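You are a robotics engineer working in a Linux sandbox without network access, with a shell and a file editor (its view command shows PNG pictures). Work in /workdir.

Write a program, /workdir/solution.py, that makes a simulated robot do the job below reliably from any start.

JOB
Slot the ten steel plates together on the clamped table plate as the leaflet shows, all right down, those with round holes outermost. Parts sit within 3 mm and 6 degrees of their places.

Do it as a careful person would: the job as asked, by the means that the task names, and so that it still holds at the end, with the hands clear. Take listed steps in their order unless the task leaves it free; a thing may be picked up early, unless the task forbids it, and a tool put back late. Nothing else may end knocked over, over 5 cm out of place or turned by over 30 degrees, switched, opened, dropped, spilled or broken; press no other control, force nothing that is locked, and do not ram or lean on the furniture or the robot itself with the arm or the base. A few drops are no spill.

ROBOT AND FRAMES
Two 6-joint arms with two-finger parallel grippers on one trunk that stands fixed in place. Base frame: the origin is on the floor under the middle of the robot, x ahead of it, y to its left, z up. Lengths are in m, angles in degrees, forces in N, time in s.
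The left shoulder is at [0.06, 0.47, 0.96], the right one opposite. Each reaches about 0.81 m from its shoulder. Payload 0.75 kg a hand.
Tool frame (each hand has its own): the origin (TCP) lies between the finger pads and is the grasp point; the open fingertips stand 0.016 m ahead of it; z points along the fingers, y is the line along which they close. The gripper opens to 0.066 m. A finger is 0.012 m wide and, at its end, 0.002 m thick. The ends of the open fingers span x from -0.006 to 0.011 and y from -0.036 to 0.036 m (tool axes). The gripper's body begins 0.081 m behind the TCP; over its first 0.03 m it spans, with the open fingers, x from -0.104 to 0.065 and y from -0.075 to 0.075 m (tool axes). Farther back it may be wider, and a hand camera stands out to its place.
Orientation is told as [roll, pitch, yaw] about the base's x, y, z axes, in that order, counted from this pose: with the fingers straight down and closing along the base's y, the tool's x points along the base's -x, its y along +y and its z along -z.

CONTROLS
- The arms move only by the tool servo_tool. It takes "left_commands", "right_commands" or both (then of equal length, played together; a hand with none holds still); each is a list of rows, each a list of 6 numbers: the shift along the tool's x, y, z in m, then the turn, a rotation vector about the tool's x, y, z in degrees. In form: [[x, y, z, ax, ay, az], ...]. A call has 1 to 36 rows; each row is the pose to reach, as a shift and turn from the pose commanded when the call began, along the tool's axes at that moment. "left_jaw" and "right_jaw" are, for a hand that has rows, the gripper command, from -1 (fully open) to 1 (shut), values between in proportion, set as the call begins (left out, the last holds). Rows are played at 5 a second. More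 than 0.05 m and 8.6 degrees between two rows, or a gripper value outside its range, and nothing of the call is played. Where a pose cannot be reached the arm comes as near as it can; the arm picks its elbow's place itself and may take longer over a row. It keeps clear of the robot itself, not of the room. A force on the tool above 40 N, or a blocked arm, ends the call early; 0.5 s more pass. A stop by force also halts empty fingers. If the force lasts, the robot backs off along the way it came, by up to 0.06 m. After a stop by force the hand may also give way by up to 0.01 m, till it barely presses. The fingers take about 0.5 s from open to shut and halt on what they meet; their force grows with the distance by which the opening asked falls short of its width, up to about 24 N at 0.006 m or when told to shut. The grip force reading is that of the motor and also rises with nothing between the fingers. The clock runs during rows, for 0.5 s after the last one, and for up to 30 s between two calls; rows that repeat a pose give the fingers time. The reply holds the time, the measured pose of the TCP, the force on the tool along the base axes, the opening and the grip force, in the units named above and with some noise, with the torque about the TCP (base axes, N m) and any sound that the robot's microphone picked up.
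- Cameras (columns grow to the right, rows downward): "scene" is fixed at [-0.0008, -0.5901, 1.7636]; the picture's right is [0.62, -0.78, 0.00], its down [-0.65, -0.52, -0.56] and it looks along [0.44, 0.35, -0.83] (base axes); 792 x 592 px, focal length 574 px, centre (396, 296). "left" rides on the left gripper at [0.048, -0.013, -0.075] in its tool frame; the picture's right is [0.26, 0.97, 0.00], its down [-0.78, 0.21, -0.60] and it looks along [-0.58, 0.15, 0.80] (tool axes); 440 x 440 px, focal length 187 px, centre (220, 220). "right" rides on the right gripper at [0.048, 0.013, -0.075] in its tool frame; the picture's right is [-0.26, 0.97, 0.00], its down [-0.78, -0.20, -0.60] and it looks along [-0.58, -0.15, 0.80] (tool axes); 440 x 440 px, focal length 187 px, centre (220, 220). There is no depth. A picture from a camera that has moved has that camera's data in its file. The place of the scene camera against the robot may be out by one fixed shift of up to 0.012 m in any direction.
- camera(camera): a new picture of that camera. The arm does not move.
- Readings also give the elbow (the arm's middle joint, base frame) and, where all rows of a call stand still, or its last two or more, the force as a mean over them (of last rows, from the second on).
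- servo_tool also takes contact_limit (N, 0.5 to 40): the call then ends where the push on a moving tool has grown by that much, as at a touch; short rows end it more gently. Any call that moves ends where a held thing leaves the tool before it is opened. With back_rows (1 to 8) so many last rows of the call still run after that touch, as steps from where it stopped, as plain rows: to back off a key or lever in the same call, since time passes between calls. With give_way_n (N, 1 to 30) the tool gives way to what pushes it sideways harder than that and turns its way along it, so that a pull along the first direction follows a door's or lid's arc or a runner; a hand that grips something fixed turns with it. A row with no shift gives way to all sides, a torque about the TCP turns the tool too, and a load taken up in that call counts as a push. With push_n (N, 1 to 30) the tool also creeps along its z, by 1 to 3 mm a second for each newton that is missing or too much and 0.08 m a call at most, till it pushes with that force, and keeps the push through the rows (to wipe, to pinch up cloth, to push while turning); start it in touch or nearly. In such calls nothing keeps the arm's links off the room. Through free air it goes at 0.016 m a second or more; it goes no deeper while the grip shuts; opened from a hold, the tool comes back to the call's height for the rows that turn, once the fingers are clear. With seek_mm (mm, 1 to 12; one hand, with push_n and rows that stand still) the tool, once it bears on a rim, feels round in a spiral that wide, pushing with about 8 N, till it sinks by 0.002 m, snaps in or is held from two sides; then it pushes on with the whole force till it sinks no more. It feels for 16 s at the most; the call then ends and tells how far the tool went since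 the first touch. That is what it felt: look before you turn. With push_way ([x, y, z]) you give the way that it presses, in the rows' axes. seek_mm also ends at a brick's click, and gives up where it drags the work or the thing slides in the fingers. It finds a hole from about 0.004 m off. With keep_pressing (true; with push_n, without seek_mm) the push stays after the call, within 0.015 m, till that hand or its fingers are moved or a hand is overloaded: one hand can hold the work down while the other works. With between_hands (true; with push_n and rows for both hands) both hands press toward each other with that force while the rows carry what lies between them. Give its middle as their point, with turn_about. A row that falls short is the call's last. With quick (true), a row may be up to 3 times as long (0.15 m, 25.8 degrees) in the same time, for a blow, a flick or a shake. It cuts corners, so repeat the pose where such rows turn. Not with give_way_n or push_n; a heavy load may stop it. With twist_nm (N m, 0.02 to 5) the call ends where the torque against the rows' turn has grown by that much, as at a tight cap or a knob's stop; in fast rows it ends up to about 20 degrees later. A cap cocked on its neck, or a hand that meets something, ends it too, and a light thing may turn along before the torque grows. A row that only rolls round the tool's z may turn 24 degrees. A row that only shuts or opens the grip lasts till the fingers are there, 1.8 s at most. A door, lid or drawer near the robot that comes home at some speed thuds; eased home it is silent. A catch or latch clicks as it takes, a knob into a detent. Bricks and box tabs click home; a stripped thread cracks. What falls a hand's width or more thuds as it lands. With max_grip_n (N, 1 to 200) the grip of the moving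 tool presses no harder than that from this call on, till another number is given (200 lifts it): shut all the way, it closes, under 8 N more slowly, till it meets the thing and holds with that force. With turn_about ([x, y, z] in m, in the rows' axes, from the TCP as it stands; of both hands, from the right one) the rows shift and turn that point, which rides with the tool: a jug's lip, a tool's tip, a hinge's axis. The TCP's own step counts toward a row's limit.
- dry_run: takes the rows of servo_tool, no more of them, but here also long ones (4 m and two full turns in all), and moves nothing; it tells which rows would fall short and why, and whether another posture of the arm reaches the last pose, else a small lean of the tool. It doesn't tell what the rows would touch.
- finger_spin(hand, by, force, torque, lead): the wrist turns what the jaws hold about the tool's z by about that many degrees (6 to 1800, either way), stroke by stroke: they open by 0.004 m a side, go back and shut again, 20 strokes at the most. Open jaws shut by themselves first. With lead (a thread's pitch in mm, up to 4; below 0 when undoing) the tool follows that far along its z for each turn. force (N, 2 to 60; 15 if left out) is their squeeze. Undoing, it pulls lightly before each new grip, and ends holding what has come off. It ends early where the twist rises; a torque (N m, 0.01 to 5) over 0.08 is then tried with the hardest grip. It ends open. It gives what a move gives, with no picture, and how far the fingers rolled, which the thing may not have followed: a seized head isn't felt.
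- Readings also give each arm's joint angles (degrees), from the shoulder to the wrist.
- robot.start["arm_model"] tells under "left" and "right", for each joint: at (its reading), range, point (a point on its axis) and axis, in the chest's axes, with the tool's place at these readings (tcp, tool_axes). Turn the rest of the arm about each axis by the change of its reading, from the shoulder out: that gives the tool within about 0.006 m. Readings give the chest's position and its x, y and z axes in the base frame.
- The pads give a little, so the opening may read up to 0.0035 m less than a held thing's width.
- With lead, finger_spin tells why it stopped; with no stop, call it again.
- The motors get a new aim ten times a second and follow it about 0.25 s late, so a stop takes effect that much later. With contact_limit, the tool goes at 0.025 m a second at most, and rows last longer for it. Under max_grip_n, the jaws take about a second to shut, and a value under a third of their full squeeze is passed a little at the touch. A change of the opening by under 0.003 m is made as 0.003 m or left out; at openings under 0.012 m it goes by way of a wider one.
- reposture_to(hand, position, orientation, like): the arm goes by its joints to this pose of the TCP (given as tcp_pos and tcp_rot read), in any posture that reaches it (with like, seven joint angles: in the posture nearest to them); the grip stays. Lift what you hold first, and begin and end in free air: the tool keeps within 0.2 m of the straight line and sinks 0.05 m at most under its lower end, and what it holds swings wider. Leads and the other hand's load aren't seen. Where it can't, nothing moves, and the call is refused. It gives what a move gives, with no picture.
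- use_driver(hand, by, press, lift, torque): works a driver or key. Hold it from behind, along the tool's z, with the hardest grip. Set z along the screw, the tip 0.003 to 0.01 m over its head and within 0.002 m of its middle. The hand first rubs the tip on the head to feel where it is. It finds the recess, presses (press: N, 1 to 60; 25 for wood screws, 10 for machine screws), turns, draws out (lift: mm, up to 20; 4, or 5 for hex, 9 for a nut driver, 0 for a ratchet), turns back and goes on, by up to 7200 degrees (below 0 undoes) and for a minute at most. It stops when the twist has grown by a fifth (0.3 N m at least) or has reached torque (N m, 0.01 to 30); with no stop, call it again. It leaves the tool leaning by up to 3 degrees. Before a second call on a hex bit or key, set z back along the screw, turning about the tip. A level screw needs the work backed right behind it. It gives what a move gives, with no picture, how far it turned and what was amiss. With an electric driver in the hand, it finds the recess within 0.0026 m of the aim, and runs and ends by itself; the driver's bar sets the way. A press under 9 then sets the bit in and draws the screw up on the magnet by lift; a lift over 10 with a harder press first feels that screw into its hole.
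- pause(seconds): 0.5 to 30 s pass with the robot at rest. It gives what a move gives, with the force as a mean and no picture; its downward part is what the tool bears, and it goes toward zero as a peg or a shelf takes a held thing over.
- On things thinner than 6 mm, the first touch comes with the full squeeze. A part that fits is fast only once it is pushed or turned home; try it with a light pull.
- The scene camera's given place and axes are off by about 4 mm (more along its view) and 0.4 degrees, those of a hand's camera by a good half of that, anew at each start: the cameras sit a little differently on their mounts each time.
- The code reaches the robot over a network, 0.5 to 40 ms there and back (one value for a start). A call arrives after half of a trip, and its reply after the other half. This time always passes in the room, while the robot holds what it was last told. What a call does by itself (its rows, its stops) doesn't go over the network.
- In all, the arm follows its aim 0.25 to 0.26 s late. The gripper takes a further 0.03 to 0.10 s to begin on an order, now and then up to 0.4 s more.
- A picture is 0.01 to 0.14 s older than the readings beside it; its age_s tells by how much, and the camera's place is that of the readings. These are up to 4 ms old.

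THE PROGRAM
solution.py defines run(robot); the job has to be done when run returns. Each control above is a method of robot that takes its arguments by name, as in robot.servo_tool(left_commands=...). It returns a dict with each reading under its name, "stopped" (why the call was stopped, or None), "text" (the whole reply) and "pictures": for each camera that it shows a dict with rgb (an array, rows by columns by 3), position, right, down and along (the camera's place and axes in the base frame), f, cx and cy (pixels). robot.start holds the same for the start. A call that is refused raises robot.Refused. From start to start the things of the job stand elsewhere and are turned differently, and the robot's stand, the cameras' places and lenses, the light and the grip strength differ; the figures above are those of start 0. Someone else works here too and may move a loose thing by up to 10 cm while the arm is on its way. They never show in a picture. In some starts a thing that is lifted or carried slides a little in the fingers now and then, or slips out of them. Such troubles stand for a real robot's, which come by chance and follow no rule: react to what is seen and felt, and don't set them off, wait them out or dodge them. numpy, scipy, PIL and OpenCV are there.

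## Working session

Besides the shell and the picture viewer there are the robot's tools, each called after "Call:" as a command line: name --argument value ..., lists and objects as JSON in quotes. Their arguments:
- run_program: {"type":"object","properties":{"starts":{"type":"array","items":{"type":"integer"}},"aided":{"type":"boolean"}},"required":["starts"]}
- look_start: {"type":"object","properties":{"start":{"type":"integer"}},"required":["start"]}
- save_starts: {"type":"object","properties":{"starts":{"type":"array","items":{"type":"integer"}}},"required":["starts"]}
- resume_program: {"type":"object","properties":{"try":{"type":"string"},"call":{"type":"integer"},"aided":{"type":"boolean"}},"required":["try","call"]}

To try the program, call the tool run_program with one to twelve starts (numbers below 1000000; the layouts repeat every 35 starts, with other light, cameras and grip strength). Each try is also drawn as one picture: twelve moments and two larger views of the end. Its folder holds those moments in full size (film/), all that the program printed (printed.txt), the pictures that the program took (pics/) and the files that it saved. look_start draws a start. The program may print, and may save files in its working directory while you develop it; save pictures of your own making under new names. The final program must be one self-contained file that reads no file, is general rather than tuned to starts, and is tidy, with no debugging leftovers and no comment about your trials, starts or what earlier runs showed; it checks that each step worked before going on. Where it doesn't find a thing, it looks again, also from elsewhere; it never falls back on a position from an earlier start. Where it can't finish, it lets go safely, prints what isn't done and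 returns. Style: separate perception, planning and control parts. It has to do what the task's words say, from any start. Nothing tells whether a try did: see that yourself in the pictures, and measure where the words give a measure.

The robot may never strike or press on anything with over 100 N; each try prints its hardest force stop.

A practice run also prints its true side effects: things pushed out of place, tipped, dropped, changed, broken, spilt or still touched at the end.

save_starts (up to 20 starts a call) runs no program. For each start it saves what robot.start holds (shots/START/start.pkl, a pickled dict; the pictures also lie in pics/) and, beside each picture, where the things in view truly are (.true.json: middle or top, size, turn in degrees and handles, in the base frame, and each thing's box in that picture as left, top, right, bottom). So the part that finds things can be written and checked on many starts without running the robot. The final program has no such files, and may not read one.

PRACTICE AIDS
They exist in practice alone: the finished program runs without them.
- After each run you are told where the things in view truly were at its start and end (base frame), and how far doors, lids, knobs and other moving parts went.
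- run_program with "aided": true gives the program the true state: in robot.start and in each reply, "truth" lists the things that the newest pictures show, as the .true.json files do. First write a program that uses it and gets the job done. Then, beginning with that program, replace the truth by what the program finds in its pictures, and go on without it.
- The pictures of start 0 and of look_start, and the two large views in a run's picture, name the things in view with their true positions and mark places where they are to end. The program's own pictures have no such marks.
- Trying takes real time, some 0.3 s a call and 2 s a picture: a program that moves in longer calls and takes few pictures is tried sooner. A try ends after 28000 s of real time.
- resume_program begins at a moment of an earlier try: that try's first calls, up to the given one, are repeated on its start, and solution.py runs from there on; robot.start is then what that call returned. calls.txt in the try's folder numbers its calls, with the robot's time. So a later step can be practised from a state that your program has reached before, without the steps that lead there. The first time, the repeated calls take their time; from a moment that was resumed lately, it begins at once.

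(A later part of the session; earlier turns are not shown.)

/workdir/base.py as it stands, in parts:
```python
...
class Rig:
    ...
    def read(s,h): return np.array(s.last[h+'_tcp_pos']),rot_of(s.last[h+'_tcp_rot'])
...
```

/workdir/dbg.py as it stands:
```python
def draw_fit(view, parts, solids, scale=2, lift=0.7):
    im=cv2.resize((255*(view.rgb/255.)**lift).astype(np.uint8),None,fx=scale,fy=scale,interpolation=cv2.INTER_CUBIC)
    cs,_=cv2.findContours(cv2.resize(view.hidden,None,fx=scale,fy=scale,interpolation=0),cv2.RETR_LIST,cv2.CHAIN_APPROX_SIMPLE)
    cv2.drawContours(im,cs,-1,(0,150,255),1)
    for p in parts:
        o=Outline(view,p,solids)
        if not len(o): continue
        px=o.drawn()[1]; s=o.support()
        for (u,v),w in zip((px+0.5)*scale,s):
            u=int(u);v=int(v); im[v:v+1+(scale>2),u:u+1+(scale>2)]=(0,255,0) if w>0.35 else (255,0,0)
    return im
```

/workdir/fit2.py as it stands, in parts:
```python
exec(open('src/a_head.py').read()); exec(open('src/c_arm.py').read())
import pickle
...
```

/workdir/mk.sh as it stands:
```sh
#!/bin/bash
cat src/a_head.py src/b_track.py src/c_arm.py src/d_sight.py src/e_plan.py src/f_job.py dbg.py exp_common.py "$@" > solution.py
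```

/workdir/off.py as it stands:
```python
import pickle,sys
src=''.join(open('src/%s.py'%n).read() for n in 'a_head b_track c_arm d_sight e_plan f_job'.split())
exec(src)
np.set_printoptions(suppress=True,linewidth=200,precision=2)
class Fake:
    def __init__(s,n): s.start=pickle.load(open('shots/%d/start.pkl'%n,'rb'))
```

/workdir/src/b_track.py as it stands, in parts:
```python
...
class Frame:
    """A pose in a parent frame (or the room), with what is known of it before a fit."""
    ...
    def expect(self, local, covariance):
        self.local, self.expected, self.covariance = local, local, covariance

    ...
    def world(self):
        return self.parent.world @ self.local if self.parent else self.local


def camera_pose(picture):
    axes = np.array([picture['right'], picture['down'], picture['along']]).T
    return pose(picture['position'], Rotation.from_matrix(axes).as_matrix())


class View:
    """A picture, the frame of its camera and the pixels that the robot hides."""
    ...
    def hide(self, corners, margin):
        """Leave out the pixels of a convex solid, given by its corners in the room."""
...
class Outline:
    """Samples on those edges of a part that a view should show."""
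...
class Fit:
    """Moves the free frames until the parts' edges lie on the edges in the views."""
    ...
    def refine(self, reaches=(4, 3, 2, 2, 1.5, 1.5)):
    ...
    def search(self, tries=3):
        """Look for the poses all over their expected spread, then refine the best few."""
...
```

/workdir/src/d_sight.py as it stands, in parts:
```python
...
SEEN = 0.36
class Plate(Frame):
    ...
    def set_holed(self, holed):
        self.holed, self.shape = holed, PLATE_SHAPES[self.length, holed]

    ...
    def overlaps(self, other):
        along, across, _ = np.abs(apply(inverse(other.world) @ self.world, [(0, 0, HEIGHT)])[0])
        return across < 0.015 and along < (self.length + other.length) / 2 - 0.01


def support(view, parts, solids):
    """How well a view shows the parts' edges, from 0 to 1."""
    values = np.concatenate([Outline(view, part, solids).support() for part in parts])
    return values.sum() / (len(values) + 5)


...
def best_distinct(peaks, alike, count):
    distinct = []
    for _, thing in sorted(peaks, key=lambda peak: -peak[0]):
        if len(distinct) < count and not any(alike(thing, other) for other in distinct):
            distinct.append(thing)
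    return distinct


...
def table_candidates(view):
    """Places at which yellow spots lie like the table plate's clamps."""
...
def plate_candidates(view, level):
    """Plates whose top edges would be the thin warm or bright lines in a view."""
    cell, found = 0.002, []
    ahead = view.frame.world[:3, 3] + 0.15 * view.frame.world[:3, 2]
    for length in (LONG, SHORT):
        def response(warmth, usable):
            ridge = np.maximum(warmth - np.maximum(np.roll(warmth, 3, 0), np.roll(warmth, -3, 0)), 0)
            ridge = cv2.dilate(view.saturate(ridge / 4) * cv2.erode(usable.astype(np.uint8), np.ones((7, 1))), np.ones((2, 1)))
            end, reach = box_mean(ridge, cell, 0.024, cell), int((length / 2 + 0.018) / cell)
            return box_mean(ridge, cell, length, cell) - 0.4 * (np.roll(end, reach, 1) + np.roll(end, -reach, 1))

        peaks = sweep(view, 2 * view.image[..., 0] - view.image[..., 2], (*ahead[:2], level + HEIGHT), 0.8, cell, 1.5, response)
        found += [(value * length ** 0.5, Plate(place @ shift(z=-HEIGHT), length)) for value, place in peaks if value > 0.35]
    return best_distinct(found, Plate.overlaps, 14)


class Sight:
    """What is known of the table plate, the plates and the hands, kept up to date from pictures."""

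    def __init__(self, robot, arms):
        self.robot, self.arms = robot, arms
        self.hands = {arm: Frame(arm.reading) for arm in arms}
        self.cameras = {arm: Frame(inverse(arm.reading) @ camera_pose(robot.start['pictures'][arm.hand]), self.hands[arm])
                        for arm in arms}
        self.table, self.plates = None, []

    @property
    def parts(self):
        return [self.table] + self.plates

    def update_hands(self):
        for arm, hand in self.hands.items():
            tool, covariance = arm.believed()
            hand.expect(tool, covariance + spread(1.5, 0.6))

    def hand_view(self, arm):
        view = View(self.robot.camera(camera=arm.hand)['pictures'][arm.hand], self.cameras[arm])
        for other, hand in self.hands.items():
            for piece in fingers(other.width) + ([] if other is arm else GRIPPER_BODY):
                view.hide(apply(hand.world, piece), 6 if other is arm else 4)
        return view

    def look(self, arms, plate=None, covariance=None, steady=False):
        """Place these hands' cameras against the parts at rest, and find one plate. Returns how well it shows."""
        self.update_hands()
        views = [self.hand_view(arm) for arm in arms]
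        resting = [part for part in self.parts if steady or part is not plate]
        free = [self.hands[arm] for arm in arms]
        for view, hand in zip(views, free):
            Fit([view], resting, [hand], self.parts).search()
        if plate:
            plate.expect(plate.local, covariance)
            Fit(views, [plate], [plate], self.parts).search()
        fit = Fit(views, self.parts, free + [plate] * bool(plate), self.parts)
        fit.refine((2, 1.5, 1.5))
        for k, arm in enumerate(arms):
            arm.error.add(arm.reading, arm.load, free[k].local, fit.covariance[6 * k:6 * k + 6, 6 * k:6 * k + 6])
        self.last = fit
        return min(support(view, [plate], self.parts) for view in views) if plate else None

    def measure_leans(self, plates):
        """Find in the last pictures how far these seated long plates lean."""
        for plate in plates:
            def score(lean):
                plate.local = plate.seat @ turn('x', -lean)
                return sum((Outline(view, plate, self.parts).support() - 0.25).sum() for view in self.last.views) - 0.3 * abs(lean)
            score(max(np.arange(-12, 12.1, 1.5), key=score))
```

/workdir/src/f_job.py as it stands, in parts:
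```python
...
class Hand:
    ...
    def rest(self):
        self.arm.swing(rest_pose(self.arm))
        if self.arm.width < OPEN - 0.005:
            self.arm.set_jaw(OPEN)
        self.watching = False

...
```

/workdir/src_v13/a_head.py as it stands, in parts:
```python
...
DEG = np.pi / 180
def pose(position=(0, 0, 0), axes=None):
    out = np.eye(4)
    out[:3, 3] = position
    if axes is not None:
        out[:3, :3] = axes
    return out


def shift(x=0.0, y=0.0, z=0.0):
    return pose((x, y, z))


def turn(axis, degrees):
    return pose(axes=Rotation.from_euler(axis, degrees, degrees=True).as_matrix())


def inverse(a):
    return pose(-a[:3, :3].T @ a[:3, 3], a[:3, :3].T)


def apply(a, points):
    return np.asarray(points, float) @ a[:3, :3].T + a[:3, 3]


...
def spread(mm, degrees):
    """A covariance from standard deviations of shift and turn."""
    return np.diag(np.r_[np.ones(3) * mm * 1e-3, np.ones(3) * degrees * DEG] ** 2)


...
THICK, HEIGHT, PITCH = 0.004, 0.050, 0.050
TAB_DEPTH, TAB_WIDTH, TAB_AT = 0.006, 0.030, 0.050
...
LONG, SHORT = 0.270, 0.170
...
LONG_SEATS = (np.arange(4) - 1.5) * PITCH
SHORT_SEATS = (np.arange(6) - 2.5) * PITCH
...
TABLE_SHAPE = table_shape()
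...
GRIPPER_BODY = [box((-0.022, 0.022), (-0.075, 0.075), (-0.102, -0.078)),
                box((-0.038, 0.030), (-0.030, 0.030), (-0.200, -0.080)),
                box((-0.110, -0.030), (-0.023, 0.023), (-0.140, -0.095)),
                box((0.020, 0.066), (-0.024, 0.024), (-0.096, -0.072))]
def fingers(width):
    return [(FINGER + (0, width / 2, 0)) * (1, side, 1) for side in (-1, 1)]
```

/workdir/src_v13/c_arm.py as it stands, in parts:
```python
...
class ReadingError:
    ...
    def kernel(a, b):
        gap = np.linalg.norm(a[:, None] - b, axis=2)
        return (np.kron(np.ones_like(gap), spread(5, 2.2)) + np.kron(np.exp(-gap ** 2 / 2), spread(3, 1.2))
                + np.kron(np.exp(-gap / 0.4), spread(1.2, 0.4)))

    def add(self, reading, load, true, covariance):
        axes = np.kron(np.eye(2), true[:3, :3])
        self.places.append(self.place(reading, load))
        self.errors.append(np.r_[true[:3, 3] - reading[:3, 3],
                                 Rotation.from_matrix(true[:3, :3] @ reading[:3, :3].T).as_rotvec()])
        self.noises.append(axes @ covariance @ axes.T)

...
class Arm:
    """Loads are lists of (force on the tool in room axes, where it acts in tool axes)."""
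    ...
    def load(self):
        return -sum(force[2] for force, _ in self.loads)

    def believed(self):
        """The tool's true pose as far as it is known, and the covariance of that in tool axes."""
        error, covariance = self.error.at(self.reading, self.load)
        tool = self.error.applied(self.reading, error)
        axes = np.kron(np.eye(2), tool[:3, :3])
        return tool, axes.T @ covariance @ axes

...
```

View /workdir/v/a.png

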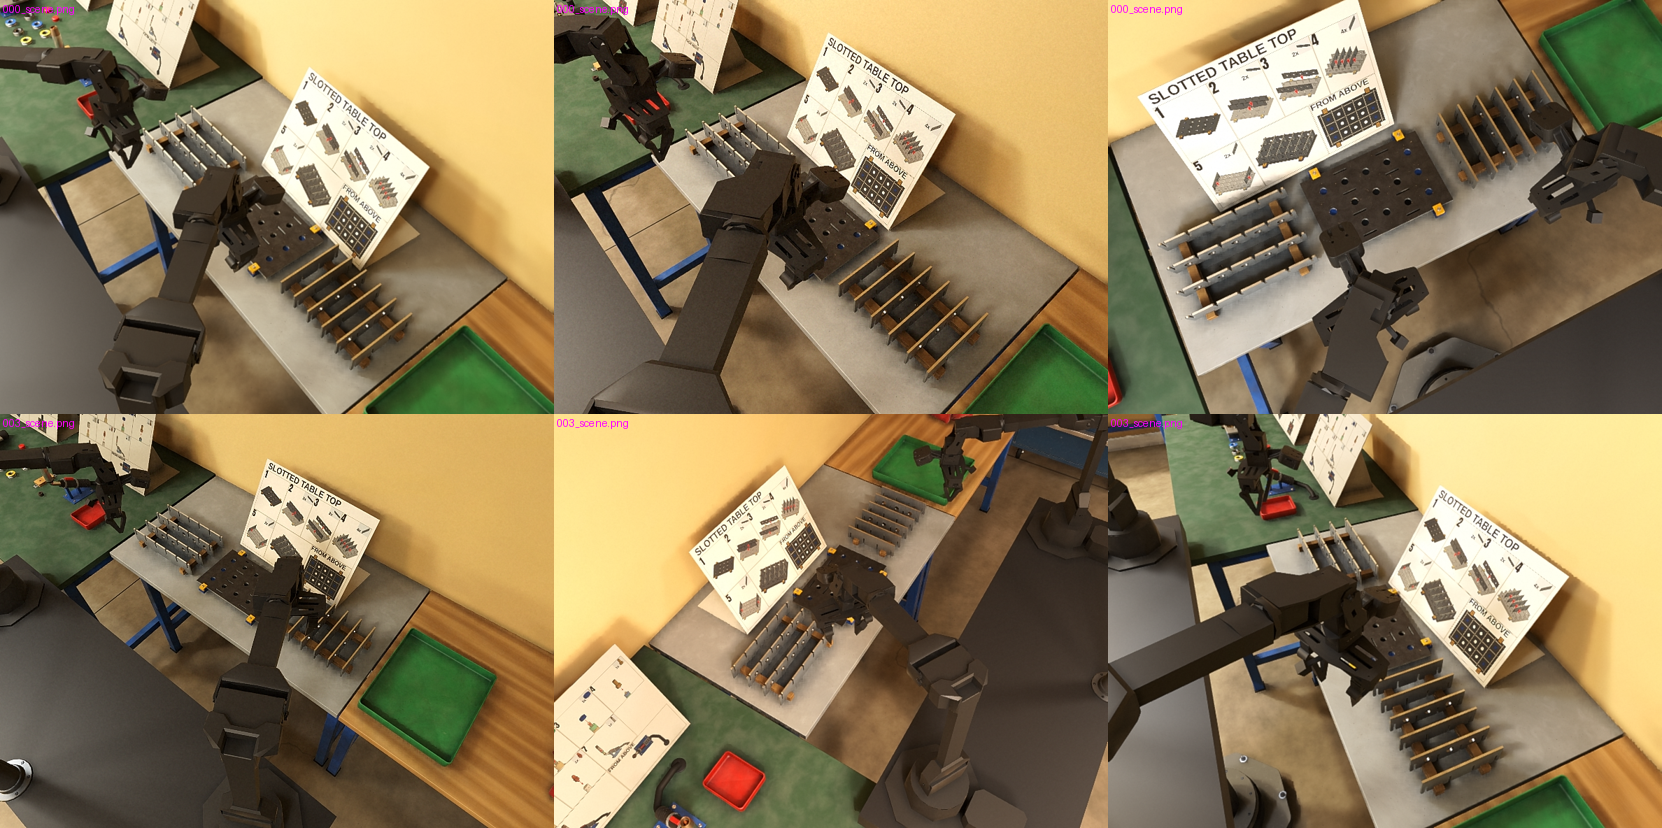

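```bash
cd /workdir; python3 - <<'E'
s=open('src/d_sight.py').read()
a=s.index('class Sight:')
s=s[:a]+'''class Sight:
    """What is known of the table plate, the plates and the hands, kept up to date from pictures."""

    def __init__(self, robot, arms):
        self.robot = robot
        self.hands = {arm: Frame(arm.reading) for arm in arms}
        self.cameras = {arm: Frame(inverse(arm.reading) @ camera_pose(robot.start['pictures'][arm.hand]), self.hands[arm])
                        for arm in arms}
        self.table, self.plates, self.views = None, [], []

    @property
    def parts(self):
        return [self.table] + self.plates

    def update_hands(self):
        for arm, hand in self.hands.items():
            tool, covariance = arm.believed()
            hand.expect(tool, covariance + spread(1.5, 0.6))

    def hand_view(self, arm):
        view = View(self.robot.camera(camera=arm.hand)['pictures'][arm.hand], self.cameras[arm])
        for other, hand in self.hands.items():
            for piece in fingers(other.width) + ([] if other is arm else GRIPPER_BODY):
                view.hide(apply(hand.world, piece), 6 if other is arm else 4)
        return view

    def scene_view(self):
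        picture = self.robot.camera(camera='scene')['pictures']['scene']
        return View(picture, Frame(camera_pose(picture)))

    def find_table(self, view, tilt=0.3):
        """Look for the table plate in a view whose camera may be tilted by so many degrees."""
        found = [(0, None)]
        for place in table_candidates(view):
            table = Frame(place, shape=TABLE_SHAPE)
            table.expect(place, spread(np.array([15, 15, 25]), np.array([tilt, tilt, 2.5])))
            Fit([view], [table], [table], [table]).search()
            found.append((support(view, [table], [table]), table))
        seen, table = max(found, key=lambda entry: entry[0])
        if seen > 0.45:
            yaw = (np.arctan2(table.local[1, 0], table.local[0, 0]) / DEG + 90) % 180 - 90
            self.table = Frame(pose(table.local[:3, 3]) @ turn('z', yaw), shape=TABLE_SHAPE)
        return self.table

    def look(self, arms, plate=None, covariance=None, steady=False):
        """Place these hands' cameras against the parts at rest, and find one plate. Returns how well it shows."""
        self.update_hands()
        self.views = views = [self.hand_view(arm) for arm in arms]
        resting = [part for part in self.parts if steady or part is not plate]
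        free = [self.hands[arm] for arm in arms]
        for view, hand in zip(views, free):
            Fit([view], resting, [hand], self.parts).search()
        if plate:
            plate.expect(plate.local, covariance)
            Fit(views, [plate], [plate], self.parts).search()
        fit = Fit(views, self.parts, free + [plate] * bool(plate), self.parts)
        fit.refine((2, 1.5, 1.5))
        for k, arm in enumerate(arms):
            arm.error.add(arm.reading, arm.load, free[k].local, fit.covariance[6 * k:6 * k + 6, 6 * k:6 * k + 6])
        return min(support(view, [plate] if plate else resting, self.parts) for view in views)

    def measure_leans(self, plates):
        """Find in the last pictures how far these seated long plates lean."""
        for plate in plates:
            def score(lean):
                plate.local = plate.seat @ turn('x', -lean)
                return sum((Outline(view, plate, self.parts).support() - 0.25).sum() for view in self.views) - 0.3 * abs(lean)
            score(max(np.arange(-12, 12.1, 1.5), key=score))


class Survey:
    """Finds the plates that stand loose, from several pictures of the hands' cameras."""

    def __init__(self, sight):
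        self.sight, self.views, self.found = sight, [], []

    def add_view(self, arm):
        sight = self.sight
        if sight.look([arm]) < 0.3:
            return
        view, hand = sight.views[0], Frame(sight.hands[arm].local)
        hand.expected, hand.covariance = sight.hands[arm].expected, sight.hands[arm].covariance
        view.frame = Frame(sight.cameras[arm].local, hand)
        self.views.append(view)
        level = np.median([plate.world[2, 3] for plate in self.found] or sight.table.world[2, 3] - TAB_DEPTH)
        new = [plate for plate in plate_candidates(view, level) if not any(map(plate.overlaps, sight.plates))]
        for plate in new:
            plate.expect(plate.local, spread(np.array([7, 3, 3]), np.array([0.7, 0.3, 1.0])))
            Fit([view], [plate], [plate], sight.parts + new).search()
        for plate in new:
            if support(view, [plate], sight.parts + new) > SEEN and not any(map(plate.overlaps, sight.plates)):
                sight.plates.append(plate)
                self.found.append(plate)
        self.adjust()

    def adjust(self):
        """Fit all plates and cameras together, and drop what the pictures do not bear out."""
        sight = self.sight
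        for plate in self.found:
            upright = pose(plate.local[:3, 3]) @ turn('z', np.arctan2(plate.local[1, 0], plate.local[0, 0]) / DEG)
            plate.expect(upright, spread(5, np.array([0.7, 0.2, 1.0])))
        Fit(self.views, sight.parts, [view.frame.parent for view in self.views] + self.found, sight.parts).refine()
        for plate in list(self.found):
            seen = np.concatenate([Outline(view, plate, sight.parts).support() for view in self.views])
            if seen.sum() < SEEN * (len(seen) + 5):
                sight.plates.remove(plate)
                self.found.remove(plate)

    def holes(self, plate):
        """How well the pictures show round holes in a plate."""
        plate.set_holed(True)
        outlines = [Outline(view, plate, self.sight.parts, 1.5) for view in self.views]
        seen = np.concatenate([outline.support()[plate.shape.loop[outline.index] > 0] for outline in outlines])
        return seen.sum() / (len(seen) + 10)

    def complete(self):
        """Whether all plates are found, with the two holed ones of each length told clearly from the rest."""
        for length, count in ((LONG, len(LONG_SEATS)), (SHORT, len(SHORT_SEATS))):
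            plates = [plate for plate in self.sight.plates if plate.length == length]
            holes = [self.holes(plate) if plate in self.found else float(plate.holed) for plate in plates]
            for plate, seen in zip(plates, holes):
                plate.set_holed(seen >= sorted(holes)[-2:][0])
            if len(plates) != count or sorted(holes)[-2] < 1.5 * sorted(holes)[-3] + 0.03:
                return False
        return True
'''
open('src/d_sight.py','w').write(s)
s=open('src/c_arm.py').read()
s=s.replace("np.kron(np.ones_like(gap), spread(5, 2.2))","np.kron(np.ones_like(gap), spread(9, 2.2))")
open('src/c_arm.py','w').write(s)
E
cat >> off.py <<'E'
exec(open('dbg.py').read())
TRUE=[((x,0.31,0.748),90,LONG,h) for x,h in zip((0.502,0.554,0.606,0.658),(0,1,1,0))]+[((0.58,-0.185-0.046*k,0.748),0,SHORT,int(k in (2,4))) for k in range(6)]
class Replay:
    def __init__(s,d): s.start,s.calls=pickle.load(open(d+'/replay.pkl','rb')); s.k=0
    def camera(s,camera):
        p=dict(s.calls[s.k][2]['pictures'][camera]); p['rgb']=cv2.imdecode(p['rgb'],1); return dict(pictures={camera:p})
E
cat > t9.py <<'E'
exec(open('off.py').read())
import time,glob
for d in sys.argv[1:]:
    r=Replay(d); A={h:Arm(r,h) for h in('left','right')}; S=Sight(r,list(A.values())); t0=time.time()
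    p=r.start['pictures']['scene']
    if not S.find_table(View(p,Frame(camera_pose(p)))): S.table=Frame(pose((0.585,0.0,0.744)),shape=TABLE_SHAPE)
    off=S.table.world@shift(-0.58,-0.005,-0.754); V=Survey(S); out=[]
    for r.k,(n,kw,rep) in enumerate(r.calls):
        if n=='reposture_to': A[kw['hand']].reply=rep
        elif kw['camera']!='scene':
            V.add_view(A[kw['camera']]); out.append('%d(%.2f)'%(len(V.found),support(S.views[0],[S.table],S.parts)))
    print(d,' '.join(out),V.complete(),'%.0fs'%(time.time()-t0))
    E=[];H=[]
    for p in sorted(S.plates,key=lambda p:(-p.length,p.world[0,3] if p.length==LONG else -p.world[1,3])):
        W=inverse(off)@p.world; t=min(TRUE,key=lambda t:np.linalg.norm(W[:3,3]-t[0])); h=p.holed
        H.append('%.2f%s'%(V.holes(p),'' if h==t[3] and p.length==t[2] else '!')); p.set_holed(h)
        E.append(np.r_[(W[:3,3]-t[0])*1000,(np.arctan2(W[1,0],W[0,0])/DEG-t[1]+90)%180-90,np.arccos(W[2,2])/DEG,max(support(v,[p],S.parts) for v in V.views)])
    E=np.array(E); L=np.array(sorted([-p.length for p in S.plates]))==-LONG
    print('   holes',' '.join(H)); print('   long mean',E[L].mean(0).round(1),'ptp',np.ptp(E[L],axis=0).round(1),'short',E[~L].mean(0).round(1),'ptp',np.ptp(E[~L],axis=0).round(1),'minsup %.2f'%E[:,5].min())
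    cv2.imwrite('v/survey_%s.png'%d[9:],np.vstack([np.hstack([draw_fit(v,S.parts,S.parts,1) for v in V.views[k:k+3]]) for k in (0,len(V.views)-3)])[...,::-1])
E
export OMP_NUM_THREADS=1; D=(runs/021_*); (timeout 550 python3 -u t9.py ${D[@]:0:6} > o1.txt 2>&1 & timeout 550 python3 -u t9.py ${D[@]:6:6} > o2.txt 2>&1; wait); cat o1.txt o2.txt
```

```text
runs/021_start0 3(0.48) 4(0.34) 4(0.39) 11(0.60) 9(0.51) 9(0.59) False 22s
   holes 0.10 0.41 0.50 0.05 0.10 0.42 0.09 0.59 0.12
   long mean [-1.2  0.6  1.5  0.1  0.2  0.5] ptp [0.  0.4 0.2 0.3 0.3 0.1] short [-1.1  0.5  2.1 -0.2  0.1  0.7] ptp [0.4 0.6 3.1 0.1 0.2 0.2] minsup 0.45
runs/021_start1 4(0.65) 4(0.64) 4(0.59) 10(0.68) 11(0.60) 10(0.61) False 21s
   holes 0.31 0.49 0.63 0.06! 0.51 0.13 0.47! 0.13 0.66! 0.21
   long mean [-0.2  0.4  0.9 -0.   0.   0.6] ptp [0.2 0.4 0.6 0.1 0.  0. ] short [-1.5 -5.4  3.5 -0.2  0.3  0.7] ptp [ 0.9 43.5  3.   0.2  1.3  0.4] minsup 0.44
runs/021_start14 4(0.71) 4(0.65) 4(0.70) 10(0.70) 10(0.66) 10(0.52) False 20s
   holes 0.23 0.59 0.72 0.07! 0.39 0.11 0.47! 0.12 0.61! 0.14
   long mean [-0.6  0.4  1.3  0.   0.1  0.7] ptp [0.1 0.2 0.4 0.  0.1 0. ] short [-0.4 -7.2  0.9  0.   0.1  0.7] ptp [ 1.  49.4  1.5  0.1  0.4  0.4] minsup 0.46
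runs/021_start16 4(0.65) 4(0.60) 4(0.52) 10(0.56) 10(0.40) 10(0.48) False 20s
   holes 0.12 0.55 0.68 0.08! 0.41 0.12 0.38! 0.12 0.54! 0.18
   long mean [-0.6  0.3  1.  -0.   0.1  0.7] ptp [0.2 0.1 0.3 0.  0.1 0.1] short [ 0.  -8.   1.8 -0.2  0.4  0.6] ptp [ 8.  59.1  1.2  0.5  1.7  0.3] minsup 0.46
runs/021_start19 4(0.63) 4(0.60) 4(0.55) 7(0.52) 11(0.46) 10(0.55) False 20s
   holes 0.15 0.52 0.62 0.10! 0.41 0.18 0.31! 0.13 0.27! 0.10
   long mean [-0.5  0.5  1.2 -0.   0.1  0.6] ptp [0.2 0.1 0.8 0.1 0.1 0.1] short [ 3.9 -6.   3.2 -0.3  0.4  0.6] ptp [29.8 51.6  3.1  0.4  1.7  0.3] minsup 0.43
runs/021_start25 2(0.37) 4(0.25) 4(0.40) 11(0.63) 10(0.39) 10(0.68) False 21s
   holes 0.55 0.63 0.08 0.12! 0.12 0.13 0.43! 0.15 0.61! 0.20
   long mean [-2.5  1.3  8.4 -0.4  0.3  0.7] ptp [0.2 0.2 1.3 0.3 0.5 0.1] short [-1.8 -4.8  7.1 -0.2  0.3  0.7] ptp [ 1.8 36.8 12.7  0.3  0.7  0.2] minsup 0.55
runs/021_start26 3(0.53) 3(0.36) 4(0.48) 10(0.69) 11(0.54) 10(0.71) True 20s
   holes 0.06 0.46 0.52 0.06 0.10 0.10 0.51 0.11 0.75 0.17
   long mean [-0.8  0.6  1.8 -0.   0.2  0.5] ptp [0.1 0.1 0.2 0.2 0.1 0. ] short [-1.1 -0.1  2.8 -0.1  0.1  0.8] ptp [0.3 0.5 1.9 0.1 0.2 0.2] minsup 0.50
runs/021_start28 3(0.57) 5(0.53) 5(0.45) 11(0.59) 10(0.56) 10(0.51) False 22s
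   holes 0.21 0.48 0.60 0.04 0.54! 0.12 0.38! 0.11 0.60 0.20
   long mean [-0.9  0.4  1.4  0.1  0.1  0.6] ptp [0.1 0.2 0.5 0.1 0.2 0.1] short [-1.6  0.2  4.2 -0.2  0.4  0.7] ptp [0.5 1.3 3.1 0.2 1.1 0.2] minsup 0.52
runs/021_start31 4(0.66) 3(0.56) 4(0.44) 11(0.63) 9(0.54) 11(0.58) False 22s
   holes 0.08 0.59 0.65 0.09 0.18 0.48! 0.09 0.43! 0.12 0.67 0.18
   long mean [-0.1  0.3  1.  -0.1  0.1  0.7] ptp [0.1 0.  0.2 0.1 0.1 0.1] short [19.6  8.7  3.  12.7  0.3  0.7] ptp [126.5  56.    1.9  88.8   1.8   0.4] minsup 0.46
runs/021_start67 4(0.68) 4(0.63) 4(0.54) 12(0.53) 10(0.31) 10(0.58) False 20s
   holes 0.19 0.57 0.70 0.08! 0.07 0.19 0.33! 0.12 0.48! 0.13
   long mean [-0.2  0.3  0.6 -0.   0.1  0.7] ptp [0.  0.1 0.3 0.  0.1 0. ] short [-0.9 -7.4  1.  -0.1  0.2  0.6] ptp [ 0.8 49.9  4.1  0.3  0.3  0.2] minsup 0.47
runs/021_start68 4(0.72) 4(0.65) 4(0.53) 10(0.70) 10(0.63) 10(0.72) True 23s
   holes 0.07 0.64 0.72 0.09 0.10 0.13 0.49 0.21 0.48 0.24
   long mean [-0.2  0.1  0.5 -0.   0.1  0.7] ptp [0.2 0.1 0.3 0.1 0.1 0. ] short [-8.9  0.4  2.7 -0.1  0.2  0.8] ptp [49.9  3.1  7.1  0.1  0.5  0.3] minsup 0.63
runs/021_start8 4(0.68) 4(0.66) 4(0.58) 9(0.56) 11(0.53) 11(0.54) False 21s
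   holes 0.13 0.61 0.72 0.05! 0.43 0.12 0.37! 0.16 0.59! 0.13 0.09
   long mean [-0.3  0.3  1.  -0.   0.2  0.7] ptp [0.1 0.1 0.2 0.  0.1 0.1] short [  3.6 -10.4   2.9  -0.1   0.3   0.6] ptp [65.9 52.8  8.8  0.3  1.7  0.4] minsup 0.45
```

```bash
cd /workdir; python3 - <<'E'
import cv2,numpy as np
ims=[cv2.imread('v/survey_start%d.png'%s)[440:][:260] for s in (14,31,67)]
cv2.imwrite('v/a.png',cv2.resize(np.vstack(ims),None,fx=1.5,fy=1.5,interpolation=0))
E
```

```text
(no output)
```

View /workdir/v/a.png

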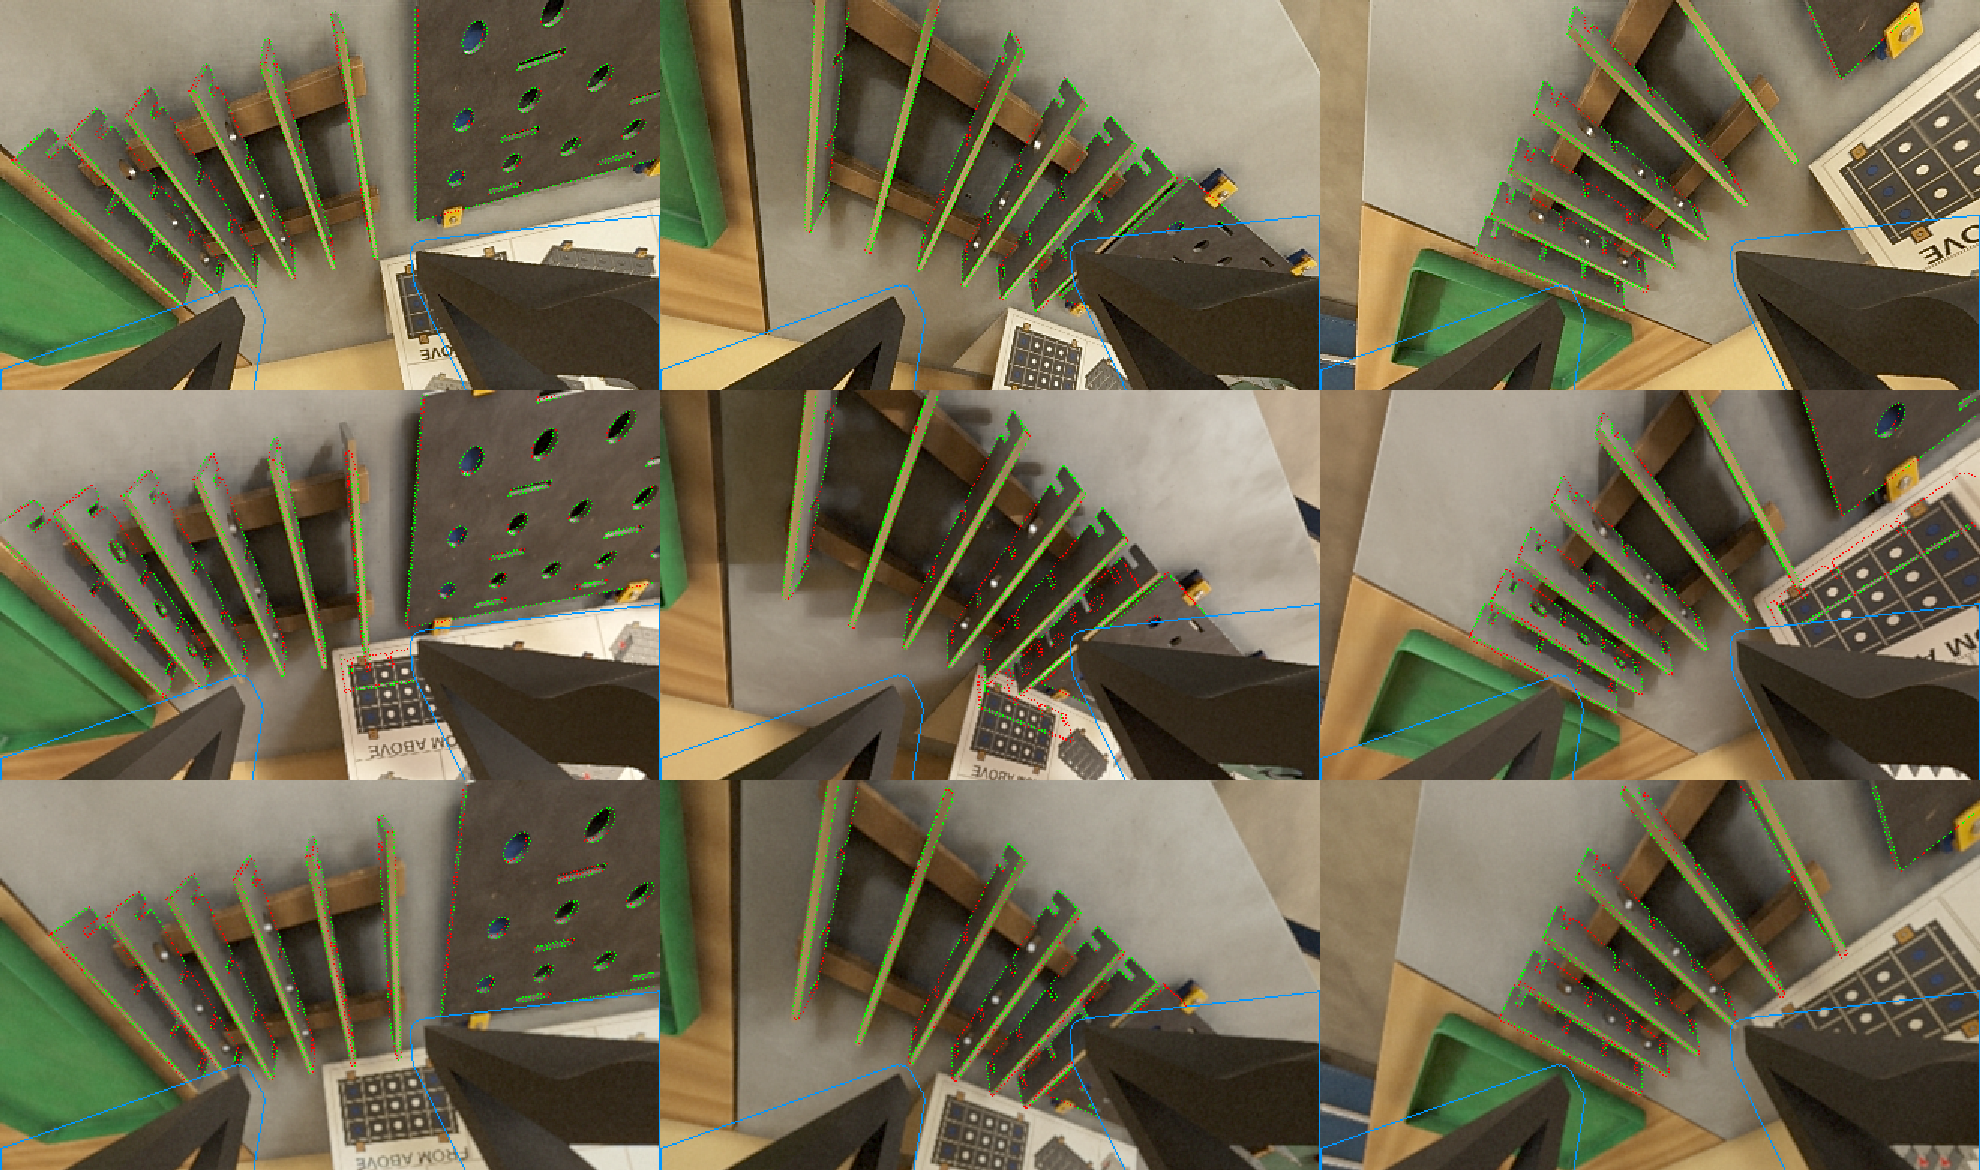

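```bash
cd /workdir; python3 - <<'E'
s=open('src/d_sight.py').read()
a=s.index('class Survey:'); b=s.index('    def holes(self')
s=s[:a]+'''class Survey:
    """Finds the plates that stand loose, from several pictures of the hands' cameras."""
    COUNTS = {LONG: len(LONG_SEATS), SHORT: len(SHORT_SEATS)}

    def __init__(self, sight):
        self.sight, self.known = sight, list(sight.plates)
        self.views, self.guesses, self.found = [], [], []

    def add_view(self, arm):
        sight = self.sight
        if sight.look([arm]) < 0.3:
            return
        view, hand = sight.views[0], Frame(sight.hands[arm].local)
        hand.expected, hand.covariance = sight.hands[arm].expected, sight.hands[arm].covariance
        view.frame = Frame(sight.cameras[arm].local, hand)
        self.views.append(view)
        level = np.median([plate.world[2, 3] for plate in self.found] or sight.table.world[2, 3] - TAB_DEPTH)
        for plate in plate_candidates(view, level):
            if not any(map(plate.overlaps, self.known)) and not any(map(plate.matches, self.found)):
                plate.expect(plate.local, spread(np.array([7, 3, 3]), np.array([0.7, 0.3, 1.0])))
                Fit([view], [plate], [plate], self.solids(plate)).search()
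                self.guesses.append(plate)
        for _ in range(2):
            self.choose()
            Fit(self.views, sight.parts, [view.frame.parent for view in self.views] + self.found, sight.parts).refine()

    def solids(self, plate):
        return [plate] + [other for other in self.sight.plates if not plate.overlaps(other)]

    def choose(self):
        """Keep as many guesses as there are plates: those that all pictures together bear out best."""
        ranked = []
        for plate in self.guesses:
            upright = pose(plate.local[:3, 3]) @ turn('z', np.arctan2(plate.local[1, 0], plate.local[0, 0]) / DEG)
            plate.expect(upright, spread(5, np.array([0.7, 0.2, 1.0])))
            Fit(self.views, [plate], [plate], self.solids(plate)).refine((3, 2, 1.5))
            seen = np.concatenate([Outline(view, plate, self.solids(plate)).support() for view in self.views])
            ranked.append(((seen - 0.25).sum(), plate))
        self.guesses = [plate for evidence, plate in ranked if evidence > 0]
        chosen = self.known + best_distinct([entry for entry in ranked if entry[0] > 10], Plate.overlaps, len(ranked))
        self.sight.plates = [plate for length, count in self.COUNTS.items()
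                             for plate in [plate for plate in chosen if plate.length == length][:count]]
        self.found = [plate for plate in self.sight.plates if plate not in self.known]

'''+s[b:]
a=s.index('    def complete(self')
s=s[:a]+'''    def complete(self):
        """Whether all plates are found in two pictures each, and the holed ones clearly told from the rest."""
        sight, clear = self.sight, True
        for length, count in self.COUNTS.items():
            plates = [plate for plate in sight.plates if plate.length == length]
            holes = [self.holes(plate) if plate in self.found else float(plate.holed) for plate in plates]
            plain, holed = sorted([0] * 3 + holes)[-3:-1]
            for plate, seen in zip(plates, holes):
                plate.set_holed(seen >= holed)
            clear &= len(plates) == count and holed > 1.4 * plain + 0.03
        return clear and all(sum(support(view, [plate], sight.parts) > SEEN for view in self.views) >= 2 for plate in self.found)
'''
s=s.replace('''        return across < 0.015 and along < (self.length + other.length) / 2 - 0.01
''','''        return across < 0.015 and along < (self.length + other.length) / 2 - 0.01

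    def matches(self, other):
        return self.length == other.length and np.linalg.norm(self.world[:2, 3] - other.world[:2, 3]) < 0.008
''')
s=s.replace('''        found += [(value * length ** 0.5, Plate(place @ shift(z=-HEIGHT), length)) for value, place in peaks if value > 0.35]
    return best_distinct(found, Plate.overlaps, 14)
''','''        found += best_distinct([(value, Plate(place @ shift(z=-HEIGHT), length)) for value, place in peaks if value > 0.3],
                               Plate.overlaps, 9)
    return found
''')
open('src/d_sight.py','w').write(s)
E
export OMP_NUM_THREADS=1; D=(runs/021_*); (timeout 570 python3 -u t9.py ${D[@]:0:6} > o1.txt 2>&1 & timeout 570 python3 -u t9.py ${D[@]:6:6} > o2.txt 2>&1; wait); cat o1.txt o2.txt
```

```text
runs/021_start0 4(0.48) 4(0.34) 4(0.39) 10(0.59) 10(0.50) 10(0.60) False 38s
   holes 0.10 0.41 0.51 0.05 0.36 0.10 0.41 0.09 0.57 0.12
   long mean [-1.2  0.6  1.5  0.1  0.2  0.5] ptp [0.1 0.4 0.1 0.3 0.3 0.1] short [-5.8  0.5  2.1 -0.2  0.3  0.7] ptp [30.3  1.2  2.1  0.2  1.2  0.2] minsup 0.46
runs/021_start1 4(0.65) 4(0.63) 4(0.58) 10(0.68) 10(0.61) 10(0.61) False 37s
   holes 0.32 0.50 0.63 0.08 0.51! 0.13 0.48! 0.13 0.66 0.20
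   long mean [-0.2  0.3  0.8 -0.   0.1  0.6] ptp [0.2 0.3 0.6 0.1 0.2 0.1] short [-1.9  0.7  4.  -0.3  0.3  0.8] ptp [0.5 1.3 2.  0.2 1.3 0.2] minsup 0.59
runs/021_start14 4(0.71) 4(0.65) 4(0.68) 10(0.70) 10(0.66) 10(0.53) False 35s
   holes 0.25 0.57 0.72 0.07 0.39 0.10 0.48 0.11 0.61 0.13
   long mean [-0.6  0.4  1.2  0.   0.1  0.7] ptp [0.2 0.1 0.3 0.1 0.1 0. ] short [-0.2 -0.2  0.7  0.   0.1  0.8] ptp [0.1 0.3 0.4 0.1 0.4 0.2] minsup 0.66
runs/021_start16 5(0.67) 4(0.60) 4(0.51) 10(0.57) 10(0.40) 10(0.50) True 38s
   holes 0.12 0.55 0.69 0.07 0.13 0.13 0.38 0.12 0.53 0.18
   long mean [-0.5  0.3  0.9 -0.   0.1  0.7] ptp [0.2 0.1 0.6 0.1 0.1 0.1] short [-1.5 -0.3  1.6 -0.3  0.2  0.6] ptp [0.5 1.2 3.5 0.3 0.4 0.1] minsup 0.57
runs/021_start19 4(0.63) 4(0.60) 4(0.54) 9(0.53) 10(0.46) 10(0.55) False 33s
   holes 0.16 0.52 0.62 0.08 0.41! 0.18 0.32! 0.13 0.43 0.09
   long mean [-0.4  0.4  1.1 -0.1  0.1  0.6] ptp [0.1 0.1 0.7 0.1 0.1 0.1] short [ 6.3  0.8  3.4 -0.4  0.4  0.6] ptp [49.6  2.3  2.1  0.4  1.5  0.3] minsup 0.48
runs/021_start25 4(0.37) 4(0.40) 6(0.37) 10(0.63) 10(0.52) 10(0.68) True 37s
   holes 0.34 0.56 0.64 0.08 0.12 0.12 0.39 0.16 0.59 0.18
   long mean [-2.2  1.7  9.1 -0.2  0.9  0.6] ptp [2.3 0.2 3.  0.3 0.7 0. ] short [ 6.9 -0.2  5.2 -0.1  0.1  0.7] ptp [50.2  2.4 10.2  0.2  0.3  0.2] minsup 0.51
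runs/021_start26 4(0.53) 4(0.35) 4(0.48) 10(0.70) 10(0.55) 10(0.71) True 38s
   holes 0.06 0.46 0.52 0.06 0.10 0.11 0.49 0.12 0.74 0.17
   long mean [-0.8  0.7  1.8 -0.   0.2  0.5] ptp [0.1 0.2 0.3 0.2 0.1 0.1] short [-1.1 -0.1  2.8 -0.1  0.1  0.8] ptp [0.3 0.5 2.2 0.1 0.2 0.2] minsup 0.50
runs/021_start28 4(0.57) 5(0.54) 5(0.44) 10(0.60) 10(0.57) 10(0.55) True 39s
   holes 0.21 0.48 0.60 0.04 0.60! 0.12 0.39! 0.10 0.62 0.20
   long mean [-0.9  0.4  1.4  0.1  0.1  0.6] ptp [0.1 0.2 0.6 0.1 0.1 0.1] short [-1.6  0.2  4.2 -0.2  0.4  0.7] ptp [0.5 1.5 2.9 0.1 1.3 0.3] minsup 0.53
runs/021_start31 4(0.66) 4(0.57) 4(0.44) 10(0.64) 10(0.54) 10(0.58) False 34s
   holes 0.08 0.60 0.65 0.09 0.37 0.08 0.44 0.13 0.66 0.18
   long mean [-0.1  0.3  1.  -0.1  0.1  0.7] ptp [0.1 0.  0.2 0.1 0.1 0.1] short [-3.   1.   3.9 -0.1  0.4  0.7] ptp [12.2  1.3  6.2  0.2  1.7  0.2] minsup 0.62
runs/021_start67 5(0.72) 4(0.64) 4(0.53) 10(0.53) 10(0.35) 10(0.57) True 36s
   holes 0.20 0.57 0.71 0.09 0.06 0.19 0.33 0.11 0.49 0.13
   long mean [-0.1  0.2  0.5 -0.   0.1  0.7] ptp [0.1 0.2 0.3 0.1 0.1 0.1] short [-1.2 -0.3  1.5 -0.2  0.2  0.6] ptp [0.4 1.3 4.2 0.3 0.3 0.1] minsup 0.54
runs/021_start68 4(0.72) 4(0.65) 5(0.53) 10(0.70) 10(0.63) 10(0.72) True 37s
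   holes 0.07 0.64 0.73 0.09 0.10 0.13 0.49 0.21 0.72 0.25
   long mean [-0.3  0.1  0.5 -0.   0.1  0.7] ptp [0.3 0.1 0.3 0.1 0.1 0. ] short [-1.2  0.5  2.9 -0.1  0.2  0.8] ptp [4.5 3.4 7.4 0.1 0.4 0.3] minsup 0.60
runs/021_start8 5(0.68) 4(0.66) 4(0.58) 10(0.57) 10(0.53) 10(0.54) False 35s
   holes 0.13 0.61 0.72 0.07 0.44! 0.12 0.37! 0.10 0.59 0.13
   long mean [-0.3  0.3  0.9 -0.   0.1  0.7] ptp [0.1 0.1 0.2 0.1 0.2 0.1] short [-3.4  0.3  3.1 -0.2  0.4  0.7] ptp [12.8  2.8  1.7  0.4  1.8  0.2] minsup 0.61
```

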